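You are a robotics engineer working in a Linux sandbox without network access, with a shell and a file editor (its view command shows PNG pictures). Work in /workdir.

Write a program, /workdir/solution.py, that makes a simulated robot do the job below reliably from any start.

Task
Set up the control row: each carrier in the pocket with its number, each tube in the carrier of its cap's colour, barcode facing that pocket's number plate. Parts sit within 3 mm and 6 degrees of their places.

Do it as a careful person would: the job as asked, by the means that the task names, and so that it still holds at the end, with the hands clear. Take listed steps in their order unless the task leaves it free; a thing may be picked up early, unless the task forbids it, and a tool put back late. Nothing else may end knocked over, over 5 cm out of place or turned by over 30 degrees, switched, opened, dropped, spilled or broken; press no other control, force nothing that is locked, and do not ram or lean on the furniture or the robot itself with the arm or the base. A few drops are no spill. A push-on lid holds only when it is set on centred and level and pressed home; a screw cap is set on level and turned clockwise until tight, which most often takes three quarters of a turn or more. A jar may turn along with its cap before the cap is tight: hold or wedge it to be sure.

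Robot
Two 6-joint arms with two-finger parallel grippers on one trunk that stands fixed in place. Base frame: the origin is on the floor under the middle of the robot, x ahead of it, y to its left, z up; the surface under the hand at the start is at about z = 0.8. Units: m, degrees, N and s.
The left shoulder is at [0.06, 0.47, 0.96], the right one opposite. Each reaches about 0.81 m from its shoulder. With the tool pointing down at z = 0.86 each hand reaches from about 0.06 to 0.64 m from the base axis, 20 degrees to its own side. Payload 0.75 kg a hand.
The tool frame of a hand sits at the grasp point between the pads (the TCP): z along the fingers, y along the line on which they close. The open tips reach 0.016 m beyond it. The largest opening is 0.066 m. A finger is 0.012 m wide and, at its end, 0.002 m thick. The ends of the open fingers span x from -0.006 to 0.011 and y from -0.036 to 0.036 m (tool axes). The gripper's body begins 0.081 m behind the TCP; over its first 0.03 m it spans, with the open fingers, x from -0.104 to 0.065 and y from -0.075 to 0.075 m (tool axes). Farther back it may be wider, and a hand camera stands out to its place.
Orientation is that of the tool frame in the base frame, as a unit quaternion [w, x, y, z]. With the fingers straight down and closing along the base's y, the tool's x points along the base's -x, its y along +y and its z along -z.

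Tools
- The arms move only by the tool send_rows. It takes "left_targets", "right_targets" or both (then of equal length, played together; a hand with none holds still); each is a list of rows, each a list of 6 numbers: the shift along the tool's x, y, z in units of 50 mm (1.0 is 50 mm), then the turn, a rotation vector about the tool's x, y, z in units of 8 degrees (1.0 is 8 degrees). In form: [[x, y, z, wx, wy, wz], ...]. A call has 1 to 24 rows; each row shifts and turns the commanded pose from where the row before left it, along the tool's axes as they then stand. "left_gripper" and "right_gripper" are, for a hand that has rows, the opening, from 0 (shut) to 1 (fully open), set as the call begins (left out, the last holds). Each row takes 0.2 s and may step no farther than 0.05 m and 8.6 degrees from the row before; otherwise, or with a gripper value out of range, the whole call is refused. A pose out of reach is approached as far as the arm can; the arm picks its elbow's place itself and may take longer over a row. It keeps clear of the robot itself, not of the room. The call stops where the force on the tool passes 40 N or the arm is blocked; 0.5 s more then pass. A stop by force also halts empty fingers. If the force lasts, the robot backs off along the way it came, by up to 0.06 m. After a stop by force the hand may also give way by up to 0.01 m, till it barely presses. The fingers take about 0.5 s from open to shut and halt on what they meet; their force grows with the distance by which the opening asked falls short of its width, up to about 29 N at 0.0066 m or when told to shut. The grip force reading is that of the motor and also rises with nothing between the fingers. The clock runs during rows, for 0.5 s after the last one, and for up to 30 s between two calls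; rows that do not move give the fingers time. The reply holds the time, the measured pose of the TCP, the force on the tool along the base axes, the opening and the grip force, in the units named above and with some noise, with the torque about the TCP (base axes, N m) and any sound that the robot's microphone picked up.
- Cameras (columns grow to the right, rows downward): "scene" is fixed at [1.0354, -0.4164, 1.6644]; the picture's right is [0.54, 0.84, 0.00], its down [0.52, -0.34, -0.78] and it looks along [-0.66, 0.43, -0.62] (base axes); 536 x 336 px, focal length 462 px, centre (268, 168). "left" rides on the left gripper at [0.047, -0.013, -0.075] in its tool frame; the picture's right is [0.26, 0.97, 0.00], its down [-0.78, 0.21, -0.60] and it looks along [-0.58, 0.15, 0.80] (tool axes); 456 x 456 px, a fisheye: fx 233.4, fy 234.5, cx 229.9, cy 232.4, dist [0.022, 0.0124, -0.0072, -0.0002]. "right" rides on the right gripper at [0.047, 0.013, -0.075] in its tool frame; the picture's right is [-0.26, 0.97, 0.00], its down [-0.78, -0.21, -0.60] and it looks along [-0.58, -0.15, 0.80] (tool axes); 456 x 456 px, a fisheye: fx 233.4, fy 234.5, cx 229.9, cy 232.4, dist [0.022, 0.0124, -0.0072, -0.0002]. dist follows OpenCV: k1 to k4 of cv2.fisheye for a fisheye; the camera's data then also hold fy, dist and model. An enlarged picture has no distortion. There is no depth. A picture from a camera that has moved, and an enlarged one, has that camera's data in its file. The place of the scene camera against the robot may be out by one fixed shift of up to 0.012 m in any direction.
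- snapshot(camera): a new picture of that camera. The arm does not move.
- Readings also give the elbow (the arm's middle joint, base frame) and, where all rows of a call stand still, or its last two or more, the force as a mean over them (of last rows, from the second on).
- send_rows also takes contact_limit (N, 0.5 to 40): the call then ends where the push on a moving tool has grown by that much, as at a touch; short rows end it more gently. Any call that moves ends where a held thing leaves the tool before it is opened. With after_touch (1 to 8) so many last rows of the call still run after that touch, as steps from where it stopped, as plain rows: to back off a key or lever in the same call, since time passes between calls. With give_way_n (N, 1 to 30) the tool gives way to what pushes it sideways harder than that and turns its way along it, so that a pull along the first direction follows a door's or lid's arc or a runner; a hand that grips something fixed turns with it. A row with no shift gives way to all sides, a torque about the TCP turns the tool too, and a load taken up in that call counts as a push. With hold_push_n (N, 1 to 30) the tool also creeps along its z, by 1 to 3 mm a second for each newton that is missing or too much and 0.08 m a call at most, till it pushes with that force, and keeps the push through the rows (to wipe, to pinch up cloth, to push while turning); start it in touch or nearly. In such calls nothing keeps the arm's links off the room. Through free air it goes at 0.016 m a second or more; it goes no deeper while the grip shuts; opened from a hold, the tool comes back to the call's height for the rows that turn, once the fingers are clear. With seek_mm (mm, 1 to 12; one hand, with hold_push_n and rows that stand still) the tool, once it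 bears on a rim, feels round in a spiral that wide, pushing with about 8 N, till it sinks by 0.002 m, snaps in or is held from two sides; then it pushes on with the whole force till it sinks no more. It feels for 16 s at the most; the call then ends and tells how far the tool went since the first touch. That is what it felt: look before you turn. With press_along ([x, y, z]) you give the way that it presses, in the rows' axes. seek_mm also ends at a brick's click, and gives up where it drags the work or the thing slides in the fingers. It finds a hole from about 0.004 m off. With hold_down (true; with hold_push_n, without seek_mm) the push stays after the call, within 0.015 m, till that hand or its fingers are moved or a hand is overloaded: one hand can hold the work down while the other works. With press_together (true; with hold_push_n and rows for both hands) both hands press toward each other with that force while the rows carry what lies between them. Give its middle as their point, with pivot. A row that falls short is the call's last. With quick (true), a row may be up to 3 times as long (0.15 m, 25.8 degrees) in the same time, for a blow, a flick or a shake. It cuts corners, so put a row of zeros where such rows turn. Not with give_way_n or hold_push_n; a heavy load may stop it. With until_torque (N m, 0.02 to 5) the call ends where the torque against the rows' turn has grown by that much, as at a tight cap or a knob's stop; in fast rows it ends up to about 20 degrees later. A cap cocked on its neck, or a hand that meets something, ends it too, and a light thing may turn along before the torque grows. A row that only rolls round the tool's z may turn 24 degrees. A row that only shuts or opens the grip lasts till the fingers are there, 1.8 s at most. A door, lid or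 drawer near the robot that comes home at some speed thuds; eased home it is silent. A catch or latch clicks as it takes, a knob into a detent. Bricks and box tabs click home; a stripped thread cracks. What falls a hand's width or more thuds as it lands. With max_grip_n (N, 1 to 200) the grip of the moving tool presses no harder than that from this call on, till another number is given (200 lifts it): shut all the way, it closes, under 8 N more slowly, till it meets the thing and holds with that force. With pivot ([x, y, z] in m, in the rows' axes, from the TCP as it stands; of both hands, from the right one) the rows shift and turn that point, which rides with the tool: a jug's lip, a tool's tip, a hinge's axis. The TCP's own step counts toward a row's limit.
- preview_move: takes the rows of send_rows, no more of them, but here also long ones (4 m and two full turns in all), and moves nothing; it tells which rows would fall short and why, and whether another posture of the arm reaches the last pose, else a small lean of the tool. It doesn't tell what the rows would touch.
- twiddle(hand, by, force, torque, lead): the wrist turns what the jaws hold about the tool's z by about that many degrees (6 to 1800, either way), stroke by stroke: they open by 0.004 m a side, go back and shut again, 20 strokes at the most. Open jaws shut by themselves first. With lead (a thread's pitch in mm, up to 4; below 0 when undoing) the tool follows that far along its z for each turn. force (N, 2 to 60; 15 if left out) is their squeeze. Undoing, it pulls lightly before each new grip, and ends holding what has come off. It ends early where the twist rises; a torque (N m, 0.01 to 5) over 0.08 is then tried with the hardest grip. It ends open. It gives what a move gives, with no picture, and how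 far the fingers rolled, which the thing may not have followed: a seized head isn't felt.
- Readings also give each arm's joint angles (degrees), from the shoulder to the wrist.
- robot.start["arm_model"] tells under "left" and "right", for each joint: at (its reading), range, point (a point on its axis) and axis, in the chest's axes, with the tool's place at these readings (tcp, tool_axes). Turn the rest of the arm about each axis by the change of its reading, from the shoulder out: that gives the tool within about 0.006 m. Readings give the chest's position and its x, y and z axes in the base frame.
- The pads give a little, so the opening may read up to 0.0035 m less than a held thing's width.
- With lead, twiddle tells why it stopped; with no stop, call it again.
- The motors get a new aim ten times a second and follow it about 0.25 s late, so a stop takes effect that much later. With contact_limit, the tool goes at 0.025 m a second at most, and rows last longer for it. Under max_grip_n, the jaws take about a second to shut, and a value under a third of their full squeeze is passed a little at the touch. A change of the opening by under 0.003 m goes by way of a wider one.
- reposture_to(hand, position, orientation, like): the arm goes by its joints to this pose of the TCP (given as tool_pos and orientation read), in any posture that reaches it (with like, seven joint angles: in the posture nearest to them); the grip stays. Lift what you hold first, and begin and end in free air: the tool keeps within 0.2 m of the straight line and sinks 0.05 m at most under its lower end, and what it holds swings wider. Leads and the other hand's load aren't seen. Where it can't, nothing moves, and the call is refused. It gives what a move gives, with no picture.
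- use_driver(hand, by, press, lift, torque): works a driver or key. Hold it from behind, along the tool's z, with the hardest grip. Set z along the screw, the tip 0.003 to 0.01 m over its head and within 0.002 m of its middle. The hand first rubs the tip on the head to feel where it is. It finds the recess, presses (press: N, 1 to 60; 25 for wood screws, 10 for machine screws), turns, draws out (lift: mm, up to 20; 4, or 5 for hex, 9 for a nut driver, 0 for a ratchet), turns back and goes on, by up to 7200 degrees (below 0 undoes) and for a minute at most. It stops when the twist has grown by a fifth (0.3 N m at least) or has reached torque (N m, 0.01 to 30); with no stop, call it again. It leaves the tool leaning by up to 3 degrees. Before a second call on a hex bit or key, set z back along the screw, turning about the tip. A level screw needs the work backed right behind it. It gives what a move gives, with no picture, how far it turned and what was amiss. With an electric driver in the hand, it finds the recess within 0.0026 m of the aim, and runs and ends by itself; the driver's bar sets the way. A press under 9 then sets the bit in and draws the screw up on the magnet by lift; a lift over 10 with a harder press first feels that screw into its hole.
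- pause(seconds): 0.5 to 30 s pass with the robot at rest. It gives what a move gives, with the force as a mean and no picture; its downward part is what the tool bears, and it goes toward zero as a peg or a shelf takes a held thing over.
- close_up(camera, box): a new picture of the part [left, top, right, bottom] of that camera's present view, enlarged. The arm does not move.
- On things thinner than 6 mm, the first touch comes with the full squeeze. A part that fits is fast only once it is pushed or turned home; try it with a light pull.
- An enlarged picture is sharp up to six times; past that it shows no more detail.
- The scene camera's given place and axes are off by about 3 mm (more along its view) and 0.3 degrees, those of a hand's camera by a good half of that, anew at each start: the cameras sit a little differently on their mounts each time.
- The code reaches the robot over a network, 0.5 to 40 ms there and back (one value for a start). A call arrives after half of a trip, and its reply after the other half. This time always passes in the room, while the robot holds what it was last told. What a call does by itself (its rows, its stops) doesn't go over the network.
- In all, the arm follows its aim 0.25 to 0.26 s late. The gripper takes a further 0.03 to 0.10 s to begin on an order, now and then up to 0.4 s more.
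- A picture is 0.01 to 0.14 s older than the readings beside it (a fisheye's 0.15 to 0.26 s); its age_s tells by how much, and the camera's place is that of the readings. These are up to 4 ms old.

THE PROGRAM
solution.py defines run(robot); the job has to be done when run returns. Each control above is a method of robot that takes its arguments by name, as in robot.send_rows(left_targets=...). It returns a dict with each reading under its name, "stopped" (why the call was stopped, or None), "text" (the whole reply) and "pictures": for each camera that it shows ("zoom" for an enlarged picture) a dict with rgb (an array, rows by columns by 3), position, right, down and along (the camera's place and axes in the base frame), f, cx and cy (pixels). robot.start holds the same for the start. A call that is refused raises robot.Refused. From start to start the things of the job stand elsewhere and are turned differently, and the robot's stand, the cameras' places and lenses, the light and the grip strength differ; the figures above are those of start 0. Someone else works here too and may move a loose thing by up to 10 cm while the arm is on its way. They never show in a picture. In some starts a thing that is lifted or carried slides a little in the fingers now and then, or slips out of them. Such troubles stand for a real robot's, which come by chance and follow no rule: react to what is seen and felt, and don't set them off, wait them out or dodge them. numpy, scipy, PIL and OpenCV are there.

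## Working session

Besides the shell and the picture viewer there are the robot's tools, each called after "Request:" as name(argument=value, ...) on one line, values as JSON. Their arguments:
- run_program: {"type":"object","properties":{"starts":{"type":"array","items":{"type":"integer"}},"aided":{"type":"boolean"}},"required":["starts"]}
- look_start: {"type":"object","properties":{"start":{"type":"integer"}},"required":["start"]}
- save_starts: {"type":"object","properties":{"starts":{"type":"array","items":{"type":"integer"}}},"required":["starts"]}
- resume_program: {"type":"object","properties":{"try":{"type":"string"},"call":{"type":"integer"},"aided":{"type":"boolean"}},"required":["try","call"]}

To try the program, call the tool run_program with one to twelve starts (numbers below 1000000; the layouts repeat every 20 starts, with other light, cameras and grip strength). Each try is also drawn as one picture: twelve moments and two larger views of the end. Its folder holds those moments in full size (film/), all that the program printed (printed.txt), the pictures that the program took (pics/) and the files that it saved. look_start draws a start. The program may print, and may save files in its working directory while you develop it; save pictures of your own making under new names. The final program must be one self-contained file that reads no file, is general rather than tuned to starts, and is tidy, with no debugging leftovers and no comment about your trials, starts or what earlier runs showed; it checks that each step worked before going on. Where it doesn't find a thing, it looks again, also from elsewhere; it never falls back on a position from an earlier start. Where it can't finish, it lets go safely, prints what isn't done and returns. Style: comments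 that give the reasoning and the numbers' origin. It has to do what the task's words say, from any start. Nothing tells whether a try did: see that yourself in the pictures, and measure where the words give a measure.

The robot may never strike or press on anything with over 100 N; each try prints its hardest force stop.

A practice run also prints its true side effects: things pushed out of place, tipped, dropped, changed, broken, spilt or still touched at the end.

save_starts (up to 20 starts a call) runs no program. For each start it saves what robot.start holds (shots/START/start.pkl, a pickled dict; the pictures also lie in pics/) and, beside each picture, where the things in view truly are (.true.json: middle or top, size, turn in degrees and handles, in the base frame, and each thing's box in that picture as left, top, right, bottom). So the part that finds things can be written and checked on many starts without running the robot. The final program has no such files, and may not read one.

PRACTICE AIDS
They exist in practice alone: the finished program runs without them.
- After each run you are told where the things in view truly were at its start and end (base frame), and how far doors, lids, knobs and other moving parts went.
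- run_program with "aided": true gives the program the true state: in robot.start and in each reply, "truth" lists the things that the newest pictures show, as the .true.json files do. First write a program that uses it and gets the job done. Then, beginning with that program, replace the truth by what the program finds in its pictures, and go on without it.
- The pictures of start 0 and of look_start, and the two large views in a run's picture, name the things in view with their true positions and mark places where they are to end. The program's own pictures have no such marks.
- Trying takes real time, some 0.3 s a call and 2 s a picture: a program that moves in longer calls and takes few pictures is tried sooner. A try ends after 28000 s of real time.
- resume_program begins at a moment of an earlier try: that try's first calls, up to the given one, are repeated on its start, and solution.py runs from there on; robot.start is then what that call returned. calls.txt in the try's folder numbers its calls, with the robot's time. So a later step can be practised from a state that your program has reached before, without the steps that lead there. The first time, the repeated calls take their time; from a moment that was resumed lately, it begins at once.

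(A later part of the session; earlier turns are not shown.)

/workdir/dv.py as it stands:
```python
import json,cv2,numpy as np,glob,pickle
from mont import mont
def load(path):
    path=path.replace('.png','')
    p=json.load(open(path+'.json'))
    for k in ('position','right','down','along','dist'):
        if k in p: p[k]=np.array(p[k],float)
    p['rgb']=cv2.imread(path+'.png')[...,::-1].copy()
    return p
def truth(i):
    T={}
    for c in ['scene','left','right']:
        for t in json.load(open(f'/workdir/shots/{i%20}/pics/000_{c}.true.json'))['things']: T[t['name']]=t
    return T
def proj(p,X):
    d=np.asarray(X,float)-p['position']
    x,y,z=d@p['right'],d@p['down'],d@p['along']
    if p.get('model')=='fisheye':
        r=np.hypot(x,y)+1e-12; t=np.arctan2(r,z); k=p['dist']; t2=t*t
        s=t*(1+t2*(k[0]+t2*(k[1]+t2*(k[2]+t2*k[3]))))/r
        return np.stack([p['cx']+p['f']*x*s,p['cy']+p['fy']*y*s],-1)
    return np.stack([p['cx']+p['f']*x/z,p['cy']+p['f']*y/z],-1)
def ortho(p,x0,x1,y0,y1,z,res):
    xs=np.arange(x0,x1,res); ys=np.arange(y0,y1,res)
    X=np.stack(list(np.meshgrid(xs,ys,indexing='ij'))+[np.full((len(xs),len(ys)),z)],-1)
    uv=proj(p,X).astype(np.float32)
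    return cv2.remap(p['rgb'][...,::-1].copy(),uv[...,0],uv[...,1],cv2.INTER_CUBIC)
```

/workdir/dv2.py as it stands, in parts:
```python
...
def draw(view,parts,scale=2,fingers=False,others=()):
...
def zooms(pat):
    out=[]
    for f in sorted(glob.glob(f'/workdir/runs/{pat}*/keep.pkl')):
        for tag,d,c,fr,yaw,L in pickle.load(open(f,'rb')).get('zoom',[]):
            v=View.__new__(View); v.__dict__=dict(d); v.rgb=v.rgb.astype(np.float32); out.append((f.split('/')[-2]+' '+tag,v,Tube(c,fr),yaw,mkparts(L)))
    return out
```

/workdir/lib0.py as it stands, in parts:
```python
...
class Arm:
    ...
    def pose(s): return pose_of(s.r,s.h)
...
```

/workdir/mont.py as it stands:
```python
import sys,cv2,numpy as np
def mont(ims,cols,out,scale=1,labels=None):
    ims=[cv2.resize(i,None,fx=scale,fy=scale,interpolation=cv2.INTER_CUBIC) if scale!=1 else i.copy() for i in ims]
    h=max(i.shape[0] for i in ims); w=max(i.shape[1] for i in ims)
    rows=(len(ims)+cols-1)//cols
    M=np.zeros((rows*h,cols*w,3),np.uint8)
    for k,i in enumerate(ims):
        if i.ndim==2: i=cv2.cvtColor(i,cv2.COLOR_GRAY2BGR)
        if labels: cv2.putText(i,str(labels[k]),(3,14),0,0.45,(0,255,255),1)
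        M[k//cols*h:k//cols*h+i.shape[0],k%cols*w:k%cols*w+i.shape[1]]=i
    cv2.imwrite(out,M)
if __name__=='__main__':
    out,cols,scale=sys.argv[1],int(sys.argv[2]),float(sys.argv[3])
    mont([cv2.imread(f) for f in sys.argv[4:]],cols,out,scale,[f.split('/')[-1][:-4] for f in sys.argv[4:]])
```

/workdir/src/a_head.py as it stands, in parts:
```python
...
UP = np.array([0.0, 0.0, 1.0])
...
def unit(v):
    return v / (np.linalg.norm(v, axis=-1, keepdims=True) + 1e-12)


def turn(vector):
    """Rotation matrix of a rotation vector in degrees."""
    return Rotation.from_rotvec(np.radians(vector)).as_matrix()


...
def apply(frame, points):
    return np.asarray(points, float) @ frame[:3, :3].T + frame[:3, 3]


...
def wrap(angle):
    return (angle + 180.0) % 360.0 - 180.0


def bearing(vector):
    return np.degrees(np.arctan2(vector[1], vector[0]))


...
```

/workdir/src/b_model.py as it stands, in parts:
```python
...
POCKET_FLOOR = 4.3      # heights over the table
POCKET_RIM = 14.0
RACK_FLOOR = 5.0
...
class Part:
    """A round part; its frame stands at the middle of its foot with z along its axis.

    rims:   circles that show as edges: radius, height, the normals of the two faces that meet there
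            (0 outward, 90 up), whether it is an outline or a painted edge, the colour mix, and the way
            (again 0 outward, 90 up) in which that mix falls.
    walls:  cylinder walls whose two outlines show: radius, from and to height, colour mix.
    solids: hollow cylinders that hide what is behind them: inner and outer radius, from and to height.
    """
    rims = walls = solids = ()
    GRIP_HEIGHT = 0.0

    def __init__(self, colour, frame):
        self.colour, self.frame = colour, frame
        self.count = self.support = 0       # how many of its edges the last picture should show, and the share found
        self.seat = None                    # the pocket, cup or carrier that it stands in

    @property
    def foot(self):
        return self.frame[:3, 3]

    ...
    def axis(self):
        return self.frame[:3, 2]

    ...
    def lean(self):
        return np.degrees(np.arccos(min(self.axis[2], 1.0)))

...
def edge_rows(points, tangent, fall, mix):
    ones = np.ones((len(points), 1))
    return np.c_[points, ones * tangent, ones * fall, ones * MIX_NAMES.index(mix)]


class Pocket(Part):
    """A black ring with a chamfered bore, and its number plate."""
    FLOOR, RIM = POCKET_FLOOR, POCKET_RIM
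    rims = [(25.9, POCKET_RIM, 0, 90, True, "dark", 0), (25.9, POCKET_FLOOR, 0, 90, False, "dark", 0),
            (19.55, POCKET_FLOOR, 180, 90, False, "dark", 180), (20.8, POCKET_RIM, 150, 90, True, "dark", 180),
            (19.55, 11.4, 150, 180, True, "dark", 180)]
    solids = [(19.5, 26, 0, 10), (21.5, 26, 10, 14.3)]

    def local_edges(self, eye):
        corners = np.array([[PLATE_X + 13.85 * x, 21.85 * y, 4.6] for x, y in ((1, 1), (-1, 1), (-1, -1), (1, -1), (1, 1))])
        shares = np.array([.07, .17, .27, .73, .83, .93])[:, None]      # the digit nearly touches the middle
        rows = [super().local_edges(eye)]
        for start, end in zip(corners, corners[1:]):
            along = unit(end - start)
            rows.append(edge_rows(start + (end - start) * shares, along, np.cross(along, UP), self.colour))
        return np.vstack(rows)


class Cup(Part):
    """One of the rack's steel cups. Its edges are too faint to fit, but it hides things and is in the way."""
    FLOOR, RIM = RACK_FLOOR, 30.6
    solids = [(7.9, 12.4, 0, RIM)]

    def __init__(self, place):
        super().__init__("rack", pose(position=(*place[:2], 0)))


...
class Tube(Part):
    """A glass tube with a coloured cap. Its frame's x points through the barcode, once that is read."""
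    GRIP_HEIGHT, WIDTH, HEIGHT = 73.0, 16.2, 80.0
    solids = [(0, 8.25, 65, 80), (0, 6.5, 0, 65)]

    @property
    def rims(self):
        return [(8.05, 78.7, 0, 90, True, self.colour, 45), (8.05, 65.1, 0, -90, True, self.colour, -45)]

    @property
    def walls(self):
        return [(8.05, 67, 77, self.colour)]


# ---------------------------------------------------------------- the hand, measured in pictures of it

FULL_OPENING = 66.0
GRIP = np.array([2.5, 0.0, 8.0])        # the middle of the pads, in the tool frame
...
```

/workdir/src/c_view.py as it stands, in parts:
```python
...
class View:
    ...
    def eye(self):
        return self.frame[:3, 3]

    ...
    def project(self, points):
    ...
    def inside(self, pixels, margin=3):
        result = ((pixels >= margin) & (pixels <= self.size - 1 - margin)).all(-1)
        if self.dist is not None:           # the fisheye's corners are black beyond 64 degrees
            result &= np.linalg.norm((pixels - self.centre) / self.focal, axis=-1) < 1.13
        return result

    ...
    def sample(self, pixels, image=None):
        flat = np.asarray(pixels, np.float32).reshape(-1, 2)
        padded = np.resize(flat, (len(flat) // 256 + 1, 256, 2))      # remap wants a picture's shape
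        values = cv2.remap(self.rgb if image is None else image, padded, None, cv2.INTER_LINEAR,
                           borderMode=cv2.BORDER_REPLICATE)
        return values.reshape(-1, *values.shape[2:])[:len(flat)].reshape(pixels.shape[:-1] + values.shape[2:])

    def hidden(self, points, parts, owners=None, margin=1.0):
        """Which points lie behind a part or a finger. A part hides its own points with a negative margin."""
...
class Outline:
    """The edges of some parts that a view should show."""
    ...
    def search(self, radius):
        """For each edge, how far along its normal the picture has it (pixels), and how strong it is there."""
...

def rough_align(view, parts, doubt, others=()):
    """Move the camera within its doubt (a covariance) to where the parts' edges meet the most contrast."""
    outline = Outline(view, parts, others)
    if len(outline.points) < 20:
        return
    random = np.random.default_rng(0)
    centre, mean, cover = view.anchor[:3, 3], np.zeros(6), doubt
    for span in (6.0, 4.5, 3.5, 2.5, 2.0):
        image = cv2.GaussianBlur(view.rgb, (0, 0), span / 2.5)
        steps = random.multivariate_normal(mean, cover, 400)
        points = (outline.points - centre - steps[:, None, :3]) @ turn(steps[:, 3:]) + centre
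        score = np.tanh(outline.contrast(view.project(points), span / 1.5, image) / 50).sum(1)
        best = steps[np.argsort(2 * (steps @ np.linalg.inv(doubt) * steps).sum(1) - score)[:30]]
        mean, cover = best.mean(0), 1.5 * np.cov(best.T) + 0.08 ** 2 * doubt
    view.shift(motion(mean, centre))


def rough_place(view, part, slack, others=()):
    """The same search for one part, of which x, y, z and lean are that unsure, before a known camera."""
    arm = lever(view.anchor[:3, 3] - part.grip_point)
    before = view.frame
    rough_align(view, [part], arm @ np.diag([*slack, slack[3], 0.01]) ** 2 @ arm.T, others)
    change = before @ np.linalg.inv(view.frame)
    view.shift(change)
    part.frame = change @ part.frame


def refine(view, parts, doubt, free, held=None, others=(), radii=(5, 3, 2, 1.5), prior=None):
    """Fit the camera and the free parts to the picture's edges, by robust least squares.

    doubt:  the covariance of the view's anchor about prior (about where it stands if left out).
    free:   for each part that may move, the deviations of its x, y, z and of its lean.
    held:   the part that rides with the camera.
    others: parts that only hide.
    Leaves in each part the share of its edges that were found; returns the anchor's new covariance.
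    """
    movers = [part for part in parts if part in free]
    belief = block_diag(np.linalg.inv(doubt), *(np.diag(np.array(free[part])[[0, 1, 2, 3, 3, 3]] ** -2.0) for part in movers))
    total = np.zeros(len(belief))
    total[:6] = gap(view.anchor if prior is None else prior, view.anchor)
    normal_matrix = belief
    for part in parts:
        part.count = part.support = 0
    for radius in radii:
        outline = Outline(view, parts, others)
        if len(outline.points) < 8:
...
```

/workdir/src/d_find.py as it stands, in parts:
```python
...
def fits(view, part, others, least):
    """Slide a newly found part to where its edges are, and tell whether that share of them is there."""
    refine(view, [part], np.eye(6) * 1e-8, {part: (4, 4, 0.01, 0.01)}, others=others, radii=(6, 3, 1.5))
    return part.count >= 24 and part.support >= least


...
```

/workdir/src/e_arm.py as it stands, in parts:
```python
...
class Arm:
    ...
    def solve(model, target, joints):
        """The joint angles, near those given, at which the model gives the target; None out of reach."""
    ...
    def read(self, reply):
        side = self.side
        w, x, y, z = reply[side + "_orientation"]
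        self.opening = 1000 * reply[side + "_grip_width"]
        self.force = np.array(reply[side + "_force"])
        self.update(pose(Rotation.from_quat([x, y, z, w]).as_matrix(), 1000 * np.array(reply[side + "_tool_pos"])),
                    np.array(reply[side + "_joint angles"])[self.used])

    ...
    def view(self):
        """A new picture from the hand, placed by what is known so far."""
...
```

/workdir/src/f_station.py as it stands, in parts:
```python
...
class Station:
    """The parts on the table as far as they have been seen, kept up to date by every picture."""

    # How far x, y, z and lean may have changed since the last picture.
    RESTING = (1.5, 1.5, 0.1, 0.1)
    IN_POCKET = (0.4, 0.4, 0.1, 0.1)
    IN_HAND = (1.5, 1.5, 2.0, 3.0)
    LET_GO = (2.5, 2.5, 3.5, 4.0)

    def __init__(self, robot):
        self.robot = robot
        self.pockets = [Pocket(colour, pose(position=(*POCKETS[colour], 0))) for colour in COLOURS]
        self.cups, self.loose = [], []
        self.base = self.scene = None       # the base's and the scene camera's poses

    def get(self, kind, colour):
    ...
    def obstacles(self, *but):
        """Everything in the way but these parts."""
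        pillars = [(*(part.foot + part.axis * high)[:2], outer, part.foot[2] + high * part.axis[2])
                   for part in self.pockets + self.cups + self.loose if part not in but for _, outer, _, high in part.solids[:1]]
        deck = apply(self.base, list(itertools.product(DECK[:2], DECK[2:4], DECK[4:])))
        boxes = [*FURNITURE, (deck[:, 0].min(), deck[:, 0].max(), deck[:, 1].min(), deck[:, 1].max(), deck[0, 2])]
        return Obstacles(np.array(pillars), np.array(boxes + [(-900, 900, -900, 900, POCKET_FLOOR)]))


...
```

View /workdir/v/z3.png

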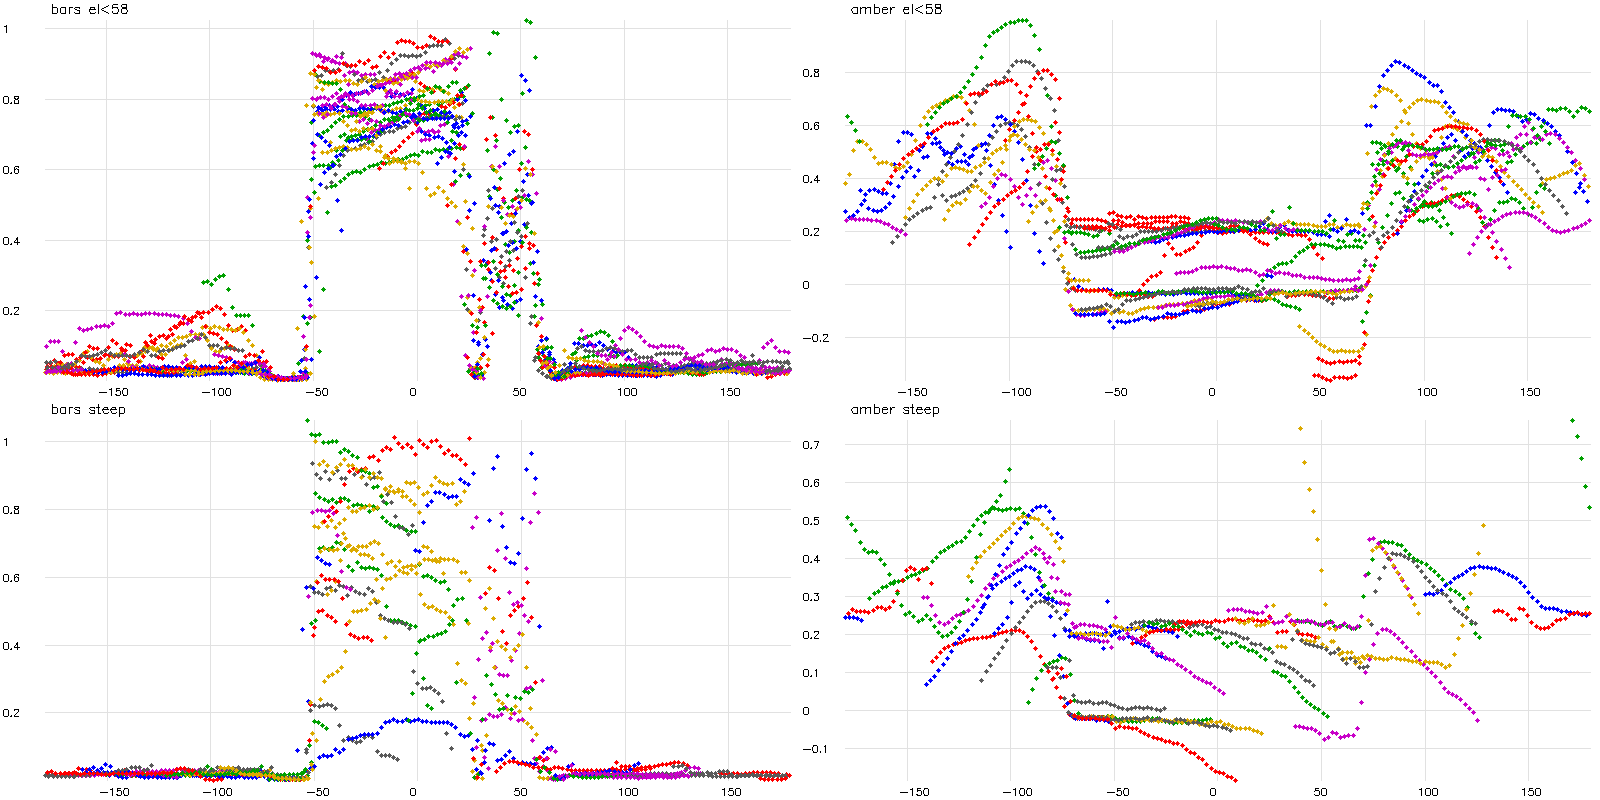

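```bash
cd /workdir; cp -r src src_ctx2; python3 - <<'E'
import re
def sub(f,a,b,n=1):
    t=open(f).read(); assert t.count(a)>=1,(f,a); open(f,'w').write(t.replace(a,b) if n==0 else t.replace(a,b,n))
# slack = (sideways, up, lean, turn)
sub('src/c_view.py','''    """The same search for one part, of which x, y, z and lean are that unsure, before a known camera."""''','''    """The same search for one part that is unsure by slack, before a known camera."""''')
sub('src/c_view.py','''np.diag([*slack, slack[3], 0.01]) ** 2''','''np.diag(deviations(slack)) ** 2''')
sub('src/c_view.py','''np.diag(np.array(free[part])[[0, 1, 2, 3, 3, 3]] ** -2.0)''','''np.diag(deviations(free[part]) ** -2.0)''')
sub('src/c_view.py','''    free:   for each part that may move, the deviations of its x, y, z and of its lean.''','''    free:   for each part that may move, its slack.''')
sub('src/c_view.py','''def rough_align(''','''def deviations(slack):
    """A part's slack, given as sideways, up, lean and, for a label, turn, as those of a shift and a turn."""
    return np.array([*slack, 0.01])[[0, 0, 1, 2, 2, 3]]


def rough_align(''')
sub('src/d_find.py','(4, 4, 0.01, 0.01)','(4, 0.01, 0.01)')
sub('src/f_station.py','''    # How far x, y, z and lean may have changed since the last picture.
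    RESTING = (1.5, 1.5, 0.1, 0.1)
    IN_POCKET = (0.4, 0.4, 0.1, 0.1)
    IN_HAND = (1.5, 1.5, 2.0, 3.0)
    LET_GO = (2.5, 2.5, 3.5, 4.0)''','''    # How far a part may have gone sideways and up, and how far it may have leant, since the last picture.
    RESTING = (1.5, 0.1, 0.1)
    IN_POCKET = (0.4, 0.1, 0.1)
    IN_HAND = (1.5, 2.0, 3.0)
    LET_GO = (2.5, 3.5, 4.0)''')
sub('src/b_model.py','''

# ---------------------------------------------------------------- the hand, measured''','''

class Label(Tube):
    """A tube with the edges on its label, which only a close-up shows. Angles count from the label's middle."""
    RADIUS, LOW, HIGH = 6.55, 31.3, 63.0
    SIDES, BARS, TEXT = (-72.5, 72.5), (-52.0, 25.5), (33.0, 58.0)

    def local_edges(self, eye):
        def outward(angles):
            return np.c_[np.cos(np.radians(angles)), np.sin(np.radians(angles)), 0 * angles]

        rows, facing = [super().local_edges(eye)], bearing(eye)
        heights = np.linspace(self.LOW + 3.5, self.HIGH - 2.5, 30)[:, None]
        for angles, mix, every in ((self.BARS, "dark", 1), (self.SIDES, "any", 3)):
            for angle, side in zip(angles, (-1, 1)):
                if abs(wrap(angle - facing)) < 62:      # farther round, the label is seen too flatly
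                    out = outward(np.array([angle]))
                    rows.append(edge_rows(out * self.RADIUS + UP * heights[::every], UP, side * np.cross(UP, out), mix))
        angles = np.linspace(-65, 65, 12)
        out = outward(angles[abs(wrap(angles - facing)) < 55])
        rows.append(edge_rows(out * self.RADIUS + UP * self.LOW, np.cross(UP, out), -UP, "any"))
        return np.vstack(rows)


# ---------------------------------------------------------------- the hand, measured''')
E
cat > src/d_label.py <<'E'

def find_print(view, tube, others):
    """Where the label's middle is, as an angle round the tube, and whether its print shows at all.

    Along the tube, the bars change the brightness by about 0.8 (as a logarithm) within 0.75 mm, the text by
    half of that, and paper, glass and liquid by nearly nothing. That pattern is slid round the tube.
    """
    offsets = np.arange(-64.0, 65.0, 2.0)
    angles = bearing(apply(np.linalg.inv(tube.frame), view.eye)) + offsets
    around, heights = np.meshgrid(np.radians(angles), np.arange(Label.LOW + 4, Label.HIGH - 4, 0.25))
    points = apply(tube.frame, np.dstack([Label.RADIUS * np.cos(around), Label.RADIUS * np.sin(around), heights]).reshape(-1, 3))
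    pixels = view.project(points)
    shows = (view.inside(pixels) & ~view.hidden(points, [tube, *others], np.zeros(len(points)))).reshape(around.shape)
    light = np.log(view.sample(pixels)[:, :2].mean(1) + 10).reshape(around.shape)
    pairs = shows[3:] & shows[:-3]
    stripes = (abs(light[3:] - light[:-3]) * pairs).sum(0) / np.maximum(pairs.sum(0), 1)
    weights = pairs.mean(0) * np.cos(np.radians(offsets))
    turns = angles[0] + np.arange(360.0)
    along = wrap(angles - turns[:, None])
    pattern = sum(level * np.clip(np.minimum(along - low, high - along) / 5 + 0.5, 0, 1)
                  for level, (low, high) in ((1.0, Label.BARS), (0.5, Label.TEXT)))
    depth = np.clip((pattern * stripes) @ weights / (pattern ** 2 @ weights + 1e-9), 0.4, 1.0)      # blur lowers it
    misfit = (stripes - 0.04 - depth[:, None] * pattern) ** 2 @ weights
    blank = (stripes - 0.04) ** 2 @ weights
    if misfit.min() > min(0.45 * blank, blank - 0.4):
        return wrap(angles.mean() + 180), False
    return wrap(turns[misfit.argmin()]), True

E
cat > t_z4.py <<'E'
exec(open('/workdir/dv2.py').read())
Z=zooms(sys.argv[1]); E=[]
for n,(tag,v,t,yaw,others) in enumerate(Z):
    if yaw is None: continue
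    refine(v,[t],np.eye(6)*1e-8,{t:(1.5,.3,.1)},others=others,radii=(10,6,3,2))
    e=v.eye-t.foot-45*UP; rel=wrap(yaw-90-bearing(e)); el=np.degrees(np.arctan2(e[2],np.hypot(*e[:2])))
    a,ok=find_print(v,t,others)
    L=Label(t.colour,t.frame@pose(turn(UP*a))); e0=wrap(bearing(L.frame[:3,0])-yaw+90)
    refine(v,[L],np.eye(6)*1e-8,{L:(1,1,1.5,6)},others=others,radii=(5,3,2,1.5))
    e1=wrap(bearing(L.frame[:3,0])-yaw+90)
    E.append((rel,el,ok,e0,e1,t.support,L.count,L.support,L.lean,n))
E=np.array(E,float); E=E[np.argsort(E[:,0])]
np.set_printoptions(precision=1,threshold=9999)
for r in E: print('rel %4.0f el %2.0f ok %d coarse %5.1f fine %5.1f  sup %.1f | %d %.1f lean %.1f #%d'%tuple(r))
E
python3 t_z4.py 012
```

```text
rel -178 el 73 ok 0 coarse  -2.4 fine  -2.3  sup 0.7 | 37 0.6 lean 1.6 #87
rel -166 el 55 ok 0 coarse -14.2 fine -14.2  sup 0.6 | 28 0.8 lean 0.6 #29
rel -148 el 72 ok 0 coarse -32.0 fine -32.0  sup 0.5 | 37 0.8 lean 0.4 #30
rel -144 el 68 ok 0 coarse -35.9 fine -36.1  sup 0.5 | 37 0.6 lean 1.1 #54
rel -144 el 36 ok 0 coarse -36.0 fine -36.0  sup 0.6 | 26 0.6 lean 0.4 #52
rel -133 el 50 ok 0 coarse -46.8 fine -46.8  sup 0.6 | 28 0.6 lean 0.2 #85
rel -131 el 39 ok 0 coarse -48.6 fine -48.6  sup 0.7 | 26 1.0 lean 0.3 #53
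rel -125 el 56 ok 0 coarse -55.4 fine -55.4  sup 0.6 | 28 0.9 lean 0.4 #86
rel -117 el 34 ok 0 coarse -63.3 fine -63.3  sup 0.8 | 22 0.7 lean 0.7 #90
rel -114 el 42 ok 0 coarse -65.8 fine -65.8  sup 0.6 | 28 0.7 lean 0.7 #18
rel -113 el 51 ok 1 coarse  -3.0 fine  -2.3  sup 0.7 | 39 0.7 lean 0.3 #81
rel -110 el 29 ok 0 coarse -69.6 fine -69.6  sup 0.7 | 23 0.5 lean 0.7 #57
rel  -97 el 48 ok 1 coarse  -2.9 fine  -0.7  sup 0.4 | 39 0.6 lean 0.5 #22
rel  -96 el 40 ok 1 coarse  -0.6 fine  -1.5  sup 0.8 | 39 0.8 lean 0.4 #78
rel  -93 el 42 ok 1 coarse   2.1 fine   0.4  sup 0.7 | 40 0.9 lean 0.9 #89
rel  -91 el 51 ok 1 coarse   0.1 fine  -0.2  sup 0.7 | 41 0.8 lean 0.4 #17
rel  -84 el 38 ok 1 coarse   3.2 fine  -2.1  sup 0.6 | 70 0.7 lean 0.5 #56
rel  -84 el 83 ok 0 coarse -96.1 fine -96.1  sup 0.6 | 25 0.6 lean 0.4 #55
rel  -82 el 71 ok 0 coarse -97.5 fine -97.5  sup 0.6 | 37 0.5 lean 1.0 #51
rel  -81 el 68 ok 1 coarse  -4.7 fine  -1.6  sup 0.5 | 78 0.6 lean 0.3 #19
rel  -80 el 66 ok 1 coarse   3.2 fine  -2.1  sup 0.6 | 76 0.5 lean 0.4 #84
rel  -69 el 45 ok 1 coarse   0.4 fine  -2.6  sup 0.7 | 72 0.7 lean 0.9 #10
rel  -69 el 47 ok 1 coarse  -0.5 fine  -2.0  sup 0.9 | 72 0.7 lean 0.3 #43
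rel  -64 el 41 ok 1 coarse   2.9 fine  -1.9  sup 0.3 | 71 0.6 lean 2.0 #3
rel  -53 el 61 ok 1 coarse   1.6 fine   2.7  sup 0.7 | 76 0.6 lean 0.3 #82
rel  -49 el 66 ok 1 coarse  -0.7 fine  -1.0  sup 0.6 | 78 0.7 lean 0.2 #59
rel  -43 el 44 ok 1 coarse   1.0 fine   2.4  sup 0.8 | 74 0.6 lean 0.1 #77
rel  -36 el 53 ok 1 coarse  -0.3 fine   1.2  sup 0.5 | 76 0.6 lean 0.2 #23
rel  -30 el 52 ok 1 coarse   1.9 fine   2.7  sup 0.6 | 75 0.6 lean 0.4 #27
rel  -25 el 40 ok 1 coarse   0.6 fine   2.1  sup 0.8 | 75 0.8 lean 0.1 #71
rel  -12 el 43 ok 1 coarse   0.2 fine   0.6  sup 0.9 | 77 0.8 lean 0.3 #9
rel  -11 el 45 ok 1 coarse  -1.5 fine   0.0  sup 0.9 | 67 0.9 lean 0.6 #42
rel  -10 el 59 ok 1 coarse  -0.5 fine  -0.3  sup 0.5 | 44 0.5 lean 0.2 #35
rel   -9 el 61 ok 1 coarse   0.8 fine  -0.8  sup 0.4 | 99 0.6 lean 0.2 #79
rel   -7 el 38 ok 1 coarse   0.8 fine  -1.8  sup 0.5 | 95 0.4 lean 1.3 #2
rel   -3 el 69 ok 1 coarse   2.0 fine  -1.2  sup 0.3 | 105 0.7 lean 0.5 #50
rel   -2 el 77 ok 0 coarse -177.7 fine -177.7  sup 0.5 | 25 0.7 lean 0.6 #49
rel    4 el 54 ok 1 coarse  -1.1 fine  -1.9  sup 0.6 | 98 0.7 lean 0.3 #25
rel    5 el 52 ok 1 coarse  -3.0 fine  -1.3  sup 0.6 | 97 0.6 lean 0.2 #45
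rel   12 el 47 ok 1 coarse  -1.1 fine  -0.6  sup 0.8 | 88 0.7 lean 0.3 #13
rel   13 el 58 ok 1 coarse   2.3 fine   0.4  sup 0.6 | 109 0.7 lean 0.2 #58
rel   18 el 47 ok 1 coarse  -2.5 fine  -1.5  sup 0.5 | 75 0.5 lean 0.8 #65
rel   19 el 55 ok 1 coarse   2.6 fine   2.8  sup 0.6 | 107 0.7 lean 0.2 #47
rel   21 el 32 ok 1 coarse  -0.3 fine   1.6  sup 0.7 | 103 0.6 lean 0.4 #72
rel   23 el 67 ok 1 coarse   1.1 fine   1.7  sup 0.6 | 111 0.7 lean 0.4 #16
rel   24 el 39 ok 1 coarse  -0.8 fine   1.1  sup 0.6 | 106 0.7 lean 0.3 #26
rel   25 el 44 ok 1 coarse   0.3 fine   0.9  sup 1.0 | 105 0.7 lean 0.1 #20
rel   27 el 49 ok 1 coarse  -2.6 fine   0.2  sup 0.7 | 75 0.6 lean 0.6 #38
rel   35 el 44 ok 1 coarse   0.7 fine   0.7  sup 1.0 | 75 0.8 lean 0.1 #34
rel   35 el 68 ok 1 coarse  -0.3 fine   1.7  sup 0.4 | 82 0.6 lean 0.0 #31
rel   36 el 39 ok 1 coarse   0.2 fine   1.0  sup 0.5 | 74 0.8 lean 0.2 #36
rel   38 el 74 ok 1 coarse  -1.9 fine  -1.3  sup 0.6 | 84 0.7 lean 0.3 #28
rel   41 el 72 ok 1 coarse   1.6 fine   0.3  sup 0.5 | 84 0.6 lean 0.5 #83
rel   44 el 34 ok 1 coarse   1.2 fine  -0.9  sup 0.7 | 51 0.6 lean 0.3 #61
rel   46 el 36 ok 1 coarse  -6.2 fine  -6.2  sup 0.8 | 29 0.9 lean 0.4 #14
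rel   47 el 47 ok 1 coarse  -0.6 fine   0.1  sup 0.7 | 74 0.7 lean 0.0 #5
rel   47 el 64 ok 1 coarse   1.6 fine   0.6  sup 0.7 | 77 0.7 lean 0.4 #8
rel   50 el 36 ok 0 coarse 130.0 fine 130.0  sup 0.9 | 25 0.9 lean 0.4 #66
rel   56 el 37 ok 0 coarse 124.2 fine 124.2  sup 0.6 | 26 0.7 lean 0.3 #39
rel   57 el 64 ok 1 coarse   0.2 fine   0.0  sup 0.4 | 61 0.6 lean 2.7 #76
rel   58 el 46 ok 1 coarse  -0.6 fine   0.3  sup 0.6 | 73 0.8 lean 0.0 #60
rel   64 el 74 ok 0 coarse 116.2 fine 116.2  sup 0.6 | 37 0.7 lean 1.2 #41
rel   69 el 61 ok 1 coarse  -2.3 fine  -2.2  sup 0.6 | 75 0.7 lean 0.1 #80
rel   69 el 36 ok 0 coarse 110.5 fine 110.5  sup 0.7 | 26 0.8 lean 0.6 #6
rel   70 el 59 ok 1 coarse   0.1 fine  -0.0  sup 0.9 | 74 0.8 lean 0.5 #64
rel   75 el 52 ok 1 coarse   0.1 fine   0.3  sup 0.6 | 72 0.8 lean 0.3 #24
rel   76 el 60 ok 1 coarse   0.5 fine   0.4  sup 0.5 | 74 0.7 lean 0.5 #44
rel   87 el 61 ok 1 coarse  -1.7 fine   1.2  sup 0.8 | 45 0.7 lean 1.0 #68
rel   87 el 39 ok 1 coarse   0.8 fine   0.0  sup 0.9 | 70 0.9 lean 0.2 #21
rel   90 el 48 ok 1 coarse  -1.3 fine  -0.0  sup 0.5 | 71 0.7 lean 0.3 #46
rel   94 el 64 ok 1 coarse   0.2 fine   0.5  sup 0.3 | 73 0.7 lean 0.4 #1
rel   96 el 33 ok 1 coarse  -4.5 fine  -0.7  sup 0.5 | 69 0.7 lean 1.1 #37
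rel   96 el 68 ok 0 coarse  84.0 fine  84.0  sup 0.8 | 32 0.8 lean 0.5 #74
rel   97 el 58 ok 1 coarse  -0.6 fine   0.3  sup 0.6 | 72 0.7 lean 0.4 #15
rel   98 el 71 ok 0 coarse  81.8 fine  81.8  sup 0.3 | 37 0.5 lean 1.0 #48
rel  105 el 66 ok 0 coarse  75.3 fine  75.3  sup 0.5 | 30 0.6 lean 0.4 #33
rel  106 el 48 ok 1 coarse  -2.0 fine  -0.2  sup 0.6 | 70 0.7 lean 0.2 #69
rel  108 el 61 ok 0 coarse  72.1 fine  72.1  sup 0.4 | 28 0.6 lean 0.7 #63
rel  112 el 50 ok 0 coarse  68.1 fine  68.1  sup 0.5 | 28 0.8 lean 0.1 #7
rel  117 el 50 ok 0 coarse  63.3 fine  63.4  sup 0.6 | 28 0.9 lean 0.4 #75
rel  124 el 59 ok 0 coarse  56.1 fine  56.1  sup 0.4 | 30 0.8 lean 0.1 #40
rel  128 el 39 ok 0 coarse  52.5 fine  52.5  sup 0.7 | 26 0.9 lean 0.3 #11
rel  133 el 44 ok 0 coarse  46.8 fine  46.8  sup 0.9 | 28 0.9 lean 0.6 #67
rel  137 el 46 ok 0 coarse  43.2 fine  43.2  sup 0.4 | 28 0.7 lean 0.3 #0
rel  138 el 50 ok 0 coarse  41.9 fine  41.9  sup 0.9 | 28 0.9 lean 0.2 #73
rel  142 el 48 ok 0 coarse  37.8 fine  37.8  sup 0.8 | 28 0.9 lean 0.2 #32
rel  143 el 42 ok 0 coarse  36.9 fine  36.9  sup 0.6 | 26 0.7 lean 0.7 #4
rel  144 el 36 ok 0 coarse  36.1 fine  36.1  sup 0.6 | 26 0.8 lean 0.2 #70
rel  144 el 43 ok 1 coarse -109.9 fine -112.0  sup 0.6 | 45 0.7 lean 1.2 #62
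rel  145 el 83 ok 0 coarse  35.4 fine  35.4  sup 0.5 | 25 1.0 lean 0.9 #88
rel  159 el 29 ok 0 coarse  21.1 fine  21.2  sup 0.7 | 21 0.7 lean 0.6 #12
```

```bash
cd /workdir; cat > t_z5.py <<'E'
exec(open('/workdir/dv2.py').read())
Z=zooms(sys.argv[1]); ims=[]
for n in map(int,sys.argv[2:]):
    tag,v,t,yaw,others=Z[n]
    refine(v,[t],np.eye(6)*1e-8,{t:(1.5,.3,.1)},others=others,radii=(10,6,3,2))
    a,ok=find_print(v,t,others)
    L=Label(t.colour,t.frame@pose(turn(UP*a)))
    refine(v,[L],np.eye(6)*1e-8,{L:(1,1,1.5,6)},others=others,radii=(5,3,2,1.5))
    v.rgb=v.rgb*1.3
    im=draw(v,[L],1.3,others=others); cv2.putText(im,f'#{n} {tag}',(3,16),0,.6,(255,255,0)); ims.append(im)
ims+=[ims[0]*0]*(-len(ims)%3)
cv2.imwrite('v/z5.png',np.vstack([np.hstack(ims[i:i+3]) for i in range(0,len(ims),3)]))
E
python3 t_z5.py 012 62 27 77 47 10 50
```

```text
(no output)
```

View /workdir/v/z5.png

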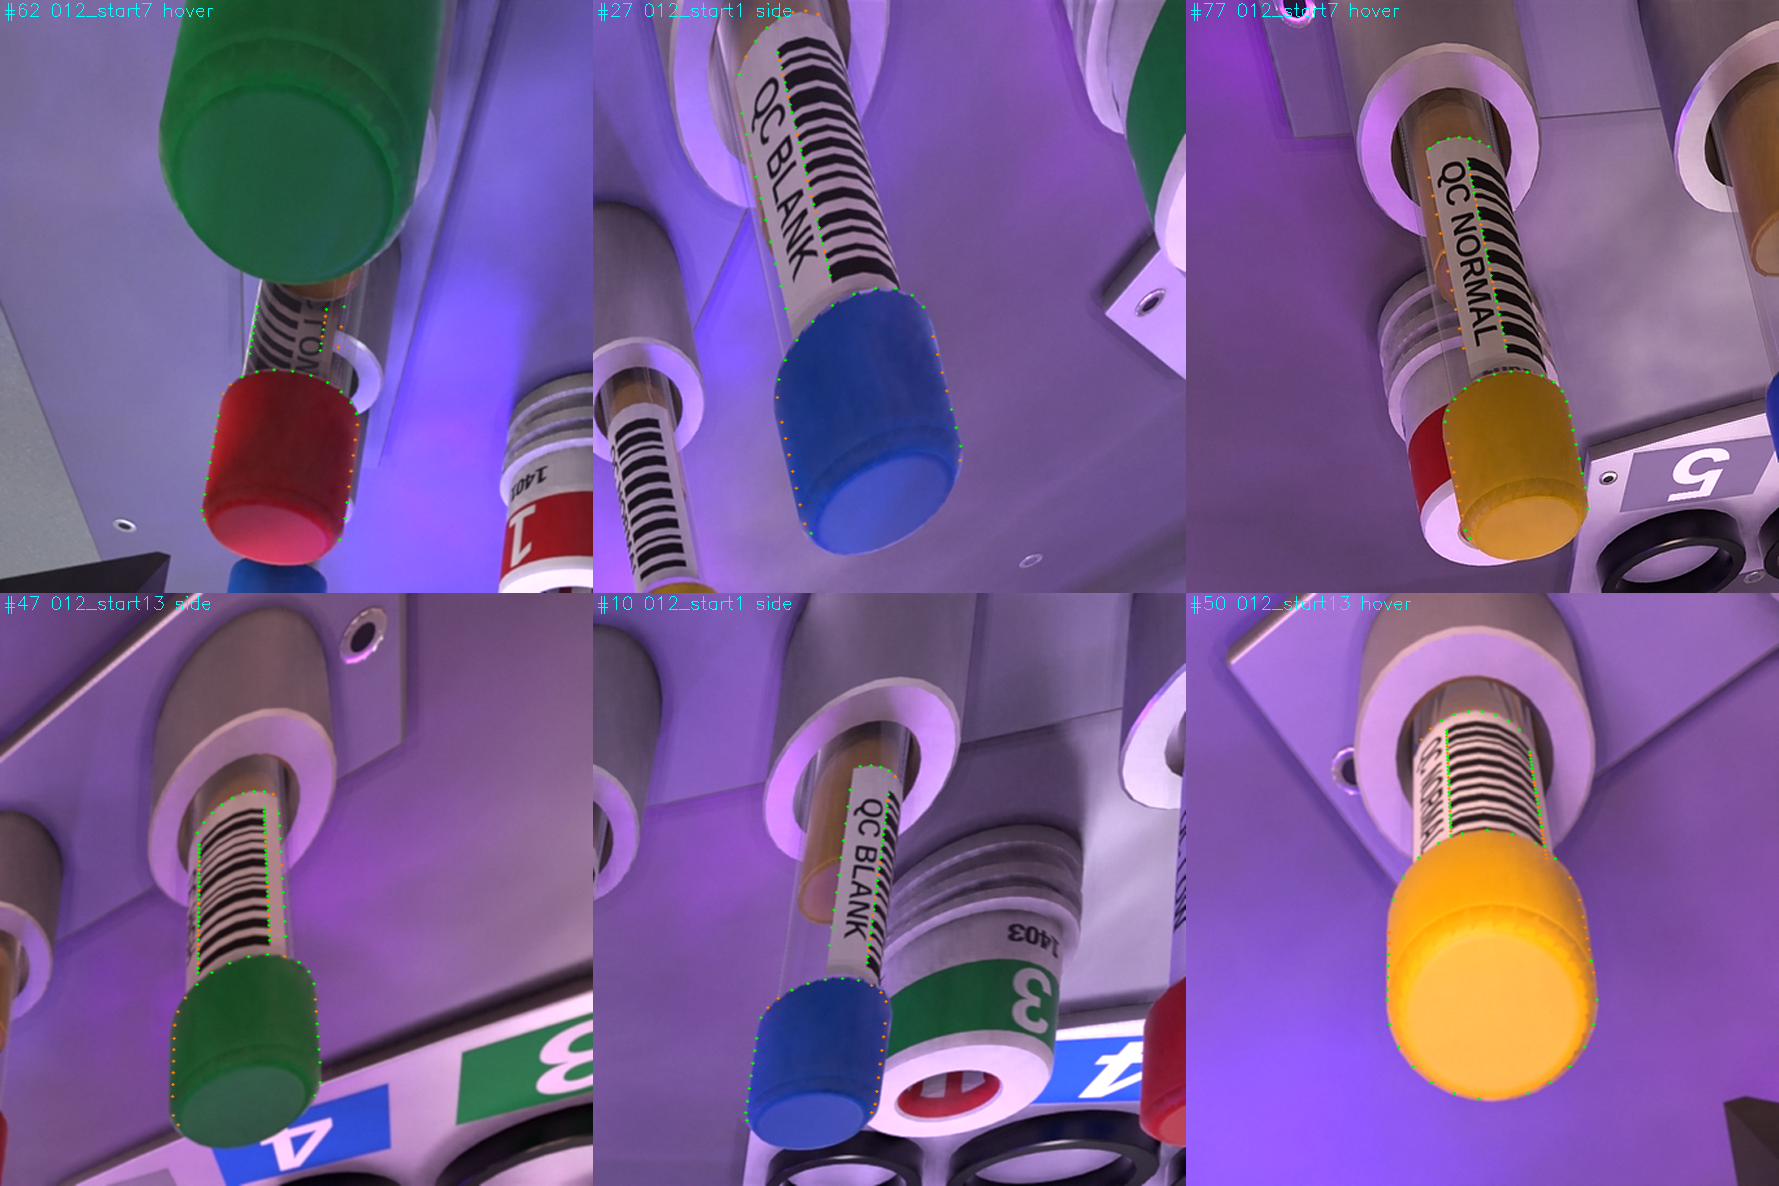

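```bash
cd /workdir; cat > t_z6.py <<'E'
exec(open('/workdir/dv2.py').read())
Z=zooms(sys.argv[1])
P=dict(rw=8.25,rt=7.7,zt=79.3,rl=8.1,zl=65.2,R=6.6,lo=31.3,b0=-52,b1=25.5,s0=-72.5,s1=72.5)
def setp(P):
    Tube.rims=property(lambda s:[(P['rt'],P['zt'],0,90,True,s.colour,45),(P['rl'],P['zl'],0,-90,True,s.colour,-45)])
    Tube.walls=property(lambda s:[(P['rw'],66.5,77.5,s.colour)])
    Tube.solids=[(0,7.6,65,79),(0,8.25,65,77),(0,6.5,0,65)]
    Label.RADIUS=P['R'];Label.LOW=P['lo'];Label.BARS=(P['b0'],P['b1']);Label.SIDES=(P['s0'],P['s1'])
D=[]
for n,(tag,v,t,yaw,others) in enumerate(Z):
    if yaw is None: continue
    setp(P); refine(v,[t],np.eye(6)*1e-8,{t:(1.5,.3,.1)},others=others,radii=(10,6,3,2))
    L=Label(t.colour,pose(turn(UP*(yaw-90)),t.foot)); D.append((v,L,others))
keys=list(P)
for it in range(5):
    H=np.zeros((len(keys),)*2); g=np.zeros(len(keys)); ss=[]
    for v,L,others in D:
        setp(P); refine(v,[L],np.eye(6)*1e-8,{L:(.5,.5,.2,.2)},others=others,radii=(3,2,2))
        o=Outline(v,[L],others)
        if len(o.points)<20: continue
        off,st=o.search(2.5); loc=apply(np.linalg.inv(L.frame),o.points); r=np.hypot(*loc[:,:2].T); z=loc[:,2]; a=np.degrees(np.arctan2(loc[:,1],loc[:,0]))
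        out=np.c_[loc[:,:2]/r[:,None],0*r]@L.frame[:3,:3].T; tan=np.cross(L.axis,out)
        sl=lambda d:((v.project(o.points+.05*d)-o.pixels)*o.normal).sum(1)/.05
        so,su,stn=sl(out),sl(L.axis),sl(tan)*np.radians(1)*r
        c=lambda x,y:abs(x-y)<1e-3
        top=c(z,P['zt']);low=c(z,P['zl']);wall=c(r,P['rw'])&~top&~low;lab=c(r,P['R']);llo=lab&c(z,P['lo'])
        J=np.c_[so*wall,so*top,su*top,so*low,su*low,so*lab,su*llo,*[stn*(lab&~llo&c(a,P[k])) for k in('b0','b1','s0','s1')]]
        Jp=np.c_[sl(np.eye(3)[0]),sl(np.eye(3)[1]),sl(np.eye(3)[2])]
        w=np.clip((st-5)/25,0,1)/(1+(off/1.0)**2)**2
        A=np.c_[J,Jp]; N=A.T@(A*w[:,None]); b=A.T@(w*off); k=len(keys); N[k:,k:]+=np.diag([.05,.05,.3])
        S=N[:k,k:]@np.linalg.inv(N[k:,k:]); H+=N[:k,:k]-S@N[k:,:k]; g+=b[:k]-S@b[k:]; ss.append(L.support)
    H+=np.diag([2000 if k=='zl' else 1e-3 for k in keys])*100**(np.array([k=='zl' for k in keys]))
    d=np.linalg.solve(H,g)
    for k,x in zip(keys,d): P[k]+=x
    print(np.mean(ss).round(2),{k:round(float(x),2) for k,x in P.items()})
E
python3 t_z6.py 012
```

```text
0.72 {'rw': 8.25, 'rt': 7.65, 'zt': 79.52, 'rl': 8.14, 'zl': 65.2, 'R': 6.53, 'lo': 31.14, 'b0': -51.9, 'b1': 25.6, 's0': -72.18, 's1': 72.04}
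0.79 {'rw': 8.25, 'rt': 7.59, 'zt': 79.68, 'rl': 8.16, 'zl': 65.2, 'R': 6.5, 'lo': 31.08, 'b0': -51.86, 'b1': 25.71, 's0': -72.03, 's1': 71.74}
0.81 {'rw': 8.24, 'rt': 7.51, 'zt': 79.84, 'rl': 8.17, 'zl': 65.2, 'R': 6.48, 'lo': 31.05, 'b0': -51.83, 'b1': 25.79, 's0': -72.0, 's1': 71.67}
0.84 {'rw': 8.24, 'rt': 7.43, 'zt': 79.98, 'rl': 8.17, 'zl': 65.2, 'R': 6.47, 'lo': 31.04, 'b0': -51.8, 'b1': 25.84, 's0': -72.0, 's1': 71.67}
0.86 {'rw': 8.24, 'rt': 7.38, 'zt': 80.07, 'rl': 8.17, 'zl': 65.2, 'R': 6.47, 'lo': 31.03, 'b0': -51.78, 'b1': 25.87, 's0': -72.0, 's1': 71.71}
```

```bash
cd /workdir; cat > ed.py <<'E'
def sub(f,a,b,n=1):
    f='/workdir/src/'+f if not f.startswith('/') else f
    t=open(f).read(); assert t.count(a)>=1,(f,a); assert n==0 or t.count(a)==n,(f,a,t.count(a)); open(f,'w').write(t.replace(a,b))
def between(f,a,b,new):
    """replace from a up to (not including) b; b=None -> to the end"""
    f='/workdir/src/'+f; t=open(f).read(); assert t.count(a)==1,(f,a,t.count(a)); i=t.index(a); j=len(t) if b is None else t.index(b,i+1)
    open(f,'w').write(t[:i]+new+t[j:])
E
python3 - <<'E'
from ed import *
sub('b_model.py','''    GRIP_HEIGHT, WIDTH, HEIGHT = 73.0, 16.2, 80.0
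    solids = [(0, 8.25, 65, 80), (0, 6.5, 0, 65)]
''','''    GRIP_HEIGHT, WIDTH, HEIGHT = 73.0, 16.5, 80.0
    solids = [(0, 8.25, 65, 77), (0, 7.4, 77, 79), (0, 6.5, 0, 65)]
''')
sub('b_model.py','''[(8.05, 78.7, 0, 90, True, self.colour, 45), (8.05, 65.1, 0, -90, True, self.colour, -45)]''','''[(7.4, 79.7, 30, 90, True, self.colour, 45), (8.17, 64.9, 0, -90, True, self.colour, -45)]''')
sub('b_model.py','[(8.05, 67, 77, self.colour)]','[(8.25, 66.5, 77.5, self.colour)]')
sub('b_model.py','''6.55, 31.3, 63.0
    SIDES, BARS, TEXT = (-72.5, 72.5), (-52.0, 25.5), (33.0, 58.0)''','''6.5, 30.8, 62.8
    SIDES, BARS, TEXT = (-72.0, 72.0), (-51.8, 25.9), (33.0, 58.0)''')
sub('b_model.py','''    rims = walls = solids = ()
    GRIP_HEIGHT = 0.0
''','''    rims = walls = solids = ()
    GRIP_HEIGHT = WIDTH = HEIGHT = 0.0      # the width is that at the top
''')
sub('b_model.py','''    FLOOR, RIM = POCKET_FLOOR, POCKET_RIM
''','''    FLOOR, RIM = POCKET_FLOOR, POCKET_RIM
    WIDTH, HEIGHT = 52.0, RIM
''')
sub('b_model.py','''    FLOOR, RIM = RACK_FLOOR, 30.6
''','''    FLOOR, RIM = RACK_FLOOR, 30.6
    WIDTH, HEIGHT = 24.8, RIM
''')
sub('f_station.py','''        pillars = [(*(part.foot + part.axis * high)[:2], outer, part.foot[2] + high * part.axis[2])
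                   for part in self.pockets + self.cups + self.loose if part not in but for _, outer, _, high in part.solids[:1]]
''','''        pillars = [(*(part.foot + part.axis * part.HEIGHT)[:2], part.WIDTH / 2, part.foot[2] + part.HEIGHT * part.axis[2])
                   for part in self.pockets + self.cups + self.loose if part not in but]
''')
between('d_label.py','    if misfit.min()',None,'''    # Above the liquid, the print also shows from behind. So it takes a fair view of the whole to tell.
    if weights.sum() < 28 or unit(view.eye - tube.foot - 45 * tube.axis) @ tube.axis > 0.96:
        return None, False
    if misfit.min() > min(0.45 * blank, blank - 0.4):
        return wrap(angles.mean() + 180), False
    return wrap(turns[misfit.argmin()]), True

''')
t=open('t_z4.py').read()
t=t.replace("    L=Label","    if a is None: E.append((rel,el,-1,0,0,0,0,0,0,n)); continue\n    L=Label")
t=t[:t.index('for r in E')]+'''ok=E[:,2]==1
print('n',len(E),'read',ok.sum(),'coarse sd',E[ok,3].std().round(2),'fine mean/sd/max',E[ok,4].mean().round(2),E[ok,4].std().round(2),abs(E[ok,4]).max().round(2),'sup',E[ok,5].mean().round(2),E[ok,7].mean().round(2),E[ok,7].min().round(2))
for r in E:
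    if r[2]==1 and abs(r[4])>1.5 or r[2]==0 and abs(r[3])>68 or r[2]<0: print('rel %4.0f el %2.0f ok %d coarse %5.1f fine %5.1f  sup %.1f | %d %.1f lean %.1f #%d'%tuple(r))
'''
open('t_z4.py','w').write(t)
E
python3 t_z4.py 012
```

```text
n 91 read 55 coarse sd 4.57 fine mean/sd/max 0.67 4.79 35.69 sup 0.86 0.8 0.44
rel -148 el 72 ok -1 coarse   0.0 fine   0.0  sup 0.0 | 0 0.0 lean 0.0 #30
rel -117 el 34 ok 1 coarse  33.7 fine  35.7  sup 1.0 | 66 0.6 lean 0.8 #90
rel -110 el 29 ok 0 coarse -69.7 fine -69.7  sup 1.0 | 22 1.0 lean 0.2 #57
rel  -84 el 83 ok -1 coarse   0.0 fine   0.0  sup 0.0 | 0 0.0 lean 0.0 #55
rel  -83 el 71 ok 0 coarse -97.3 fine -97.3  sup 0.7 | 24 0.8 lean 0.4 #51
rel   -2 el 77 ok -1 coarse   0.0 fine   0.0  sup 0.0 | 0 0.0 lean 0.0 #49
rel   46 el 36 ok -1 coarse   0.0 fine   0.0  sup 0.0 | 0 0.0 lean 0.0 #14
rel   50 el 36 ok -1 coarse   0.0 fine   0.0  sup 0.0 | 0 0.0 lean 0.0 #66
rel   56 el 37 ok -1 coarse   0.0 fine   0.0  sup 0.0 | 0 0.0 lean 0.0 #39
rel   63 el 74 ok -1 coarse   0.0 fine   0.0  sup 0.0 | 0 0.0 lean 0.0 #41
rel   70 el 36 ok 0 coarse 110.5 fine 110.5  sup 0.9 | 29 1.0 lean 1.1 #6
rel   87 el 61 ok -1 coarse   0.0 fine   0.0  sup 0.0 | 0 0.0 lean 0.0 #68
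rel   96 el 68 ok -1 coarse   0.0 fine   0.0  sup 0.0 | 0 0.0 lean 0.0 #74
rel   98 el 71 ok 0 coarse  82.2 fine  82.3  sup 0.6 | 24 0.7 lean 1.0 #48
rel  105 el 66 ok -1 coarse   0.0 fine   0.0  sup 0.0 | 0 0.0 lean 0.0 #33
rel  108 el 61 ok -1 coarse   0.0 fine   0.0  sup 0.0 | 0 0.0 lean 0.0 #63
rel  112 el 50 ok 0 coarse  68.0 fine  68.0  sup 1.0 | 33 1.0 lean 0.2 #7
rel  133 el 44 ok -1 coarse   0.0 fine   0.0  sup 0.0 | 0 0.0 lean 0.0 #67
rel  144 el 43 ok -1 coarse   0.0 fine   0.0  sup 0.0 | 0 0.0 lean 0.0 #62
rel  144 el 36 ok -1 coarse   0.0 fine   0.0  sup 0.0 | 0 0.0 lean 0.0 #70
rel  144 el 83 ok -1 coarse   0.0 fine   0.0  sup 0.0 | 0 0.0 lean 0.0 #88
```

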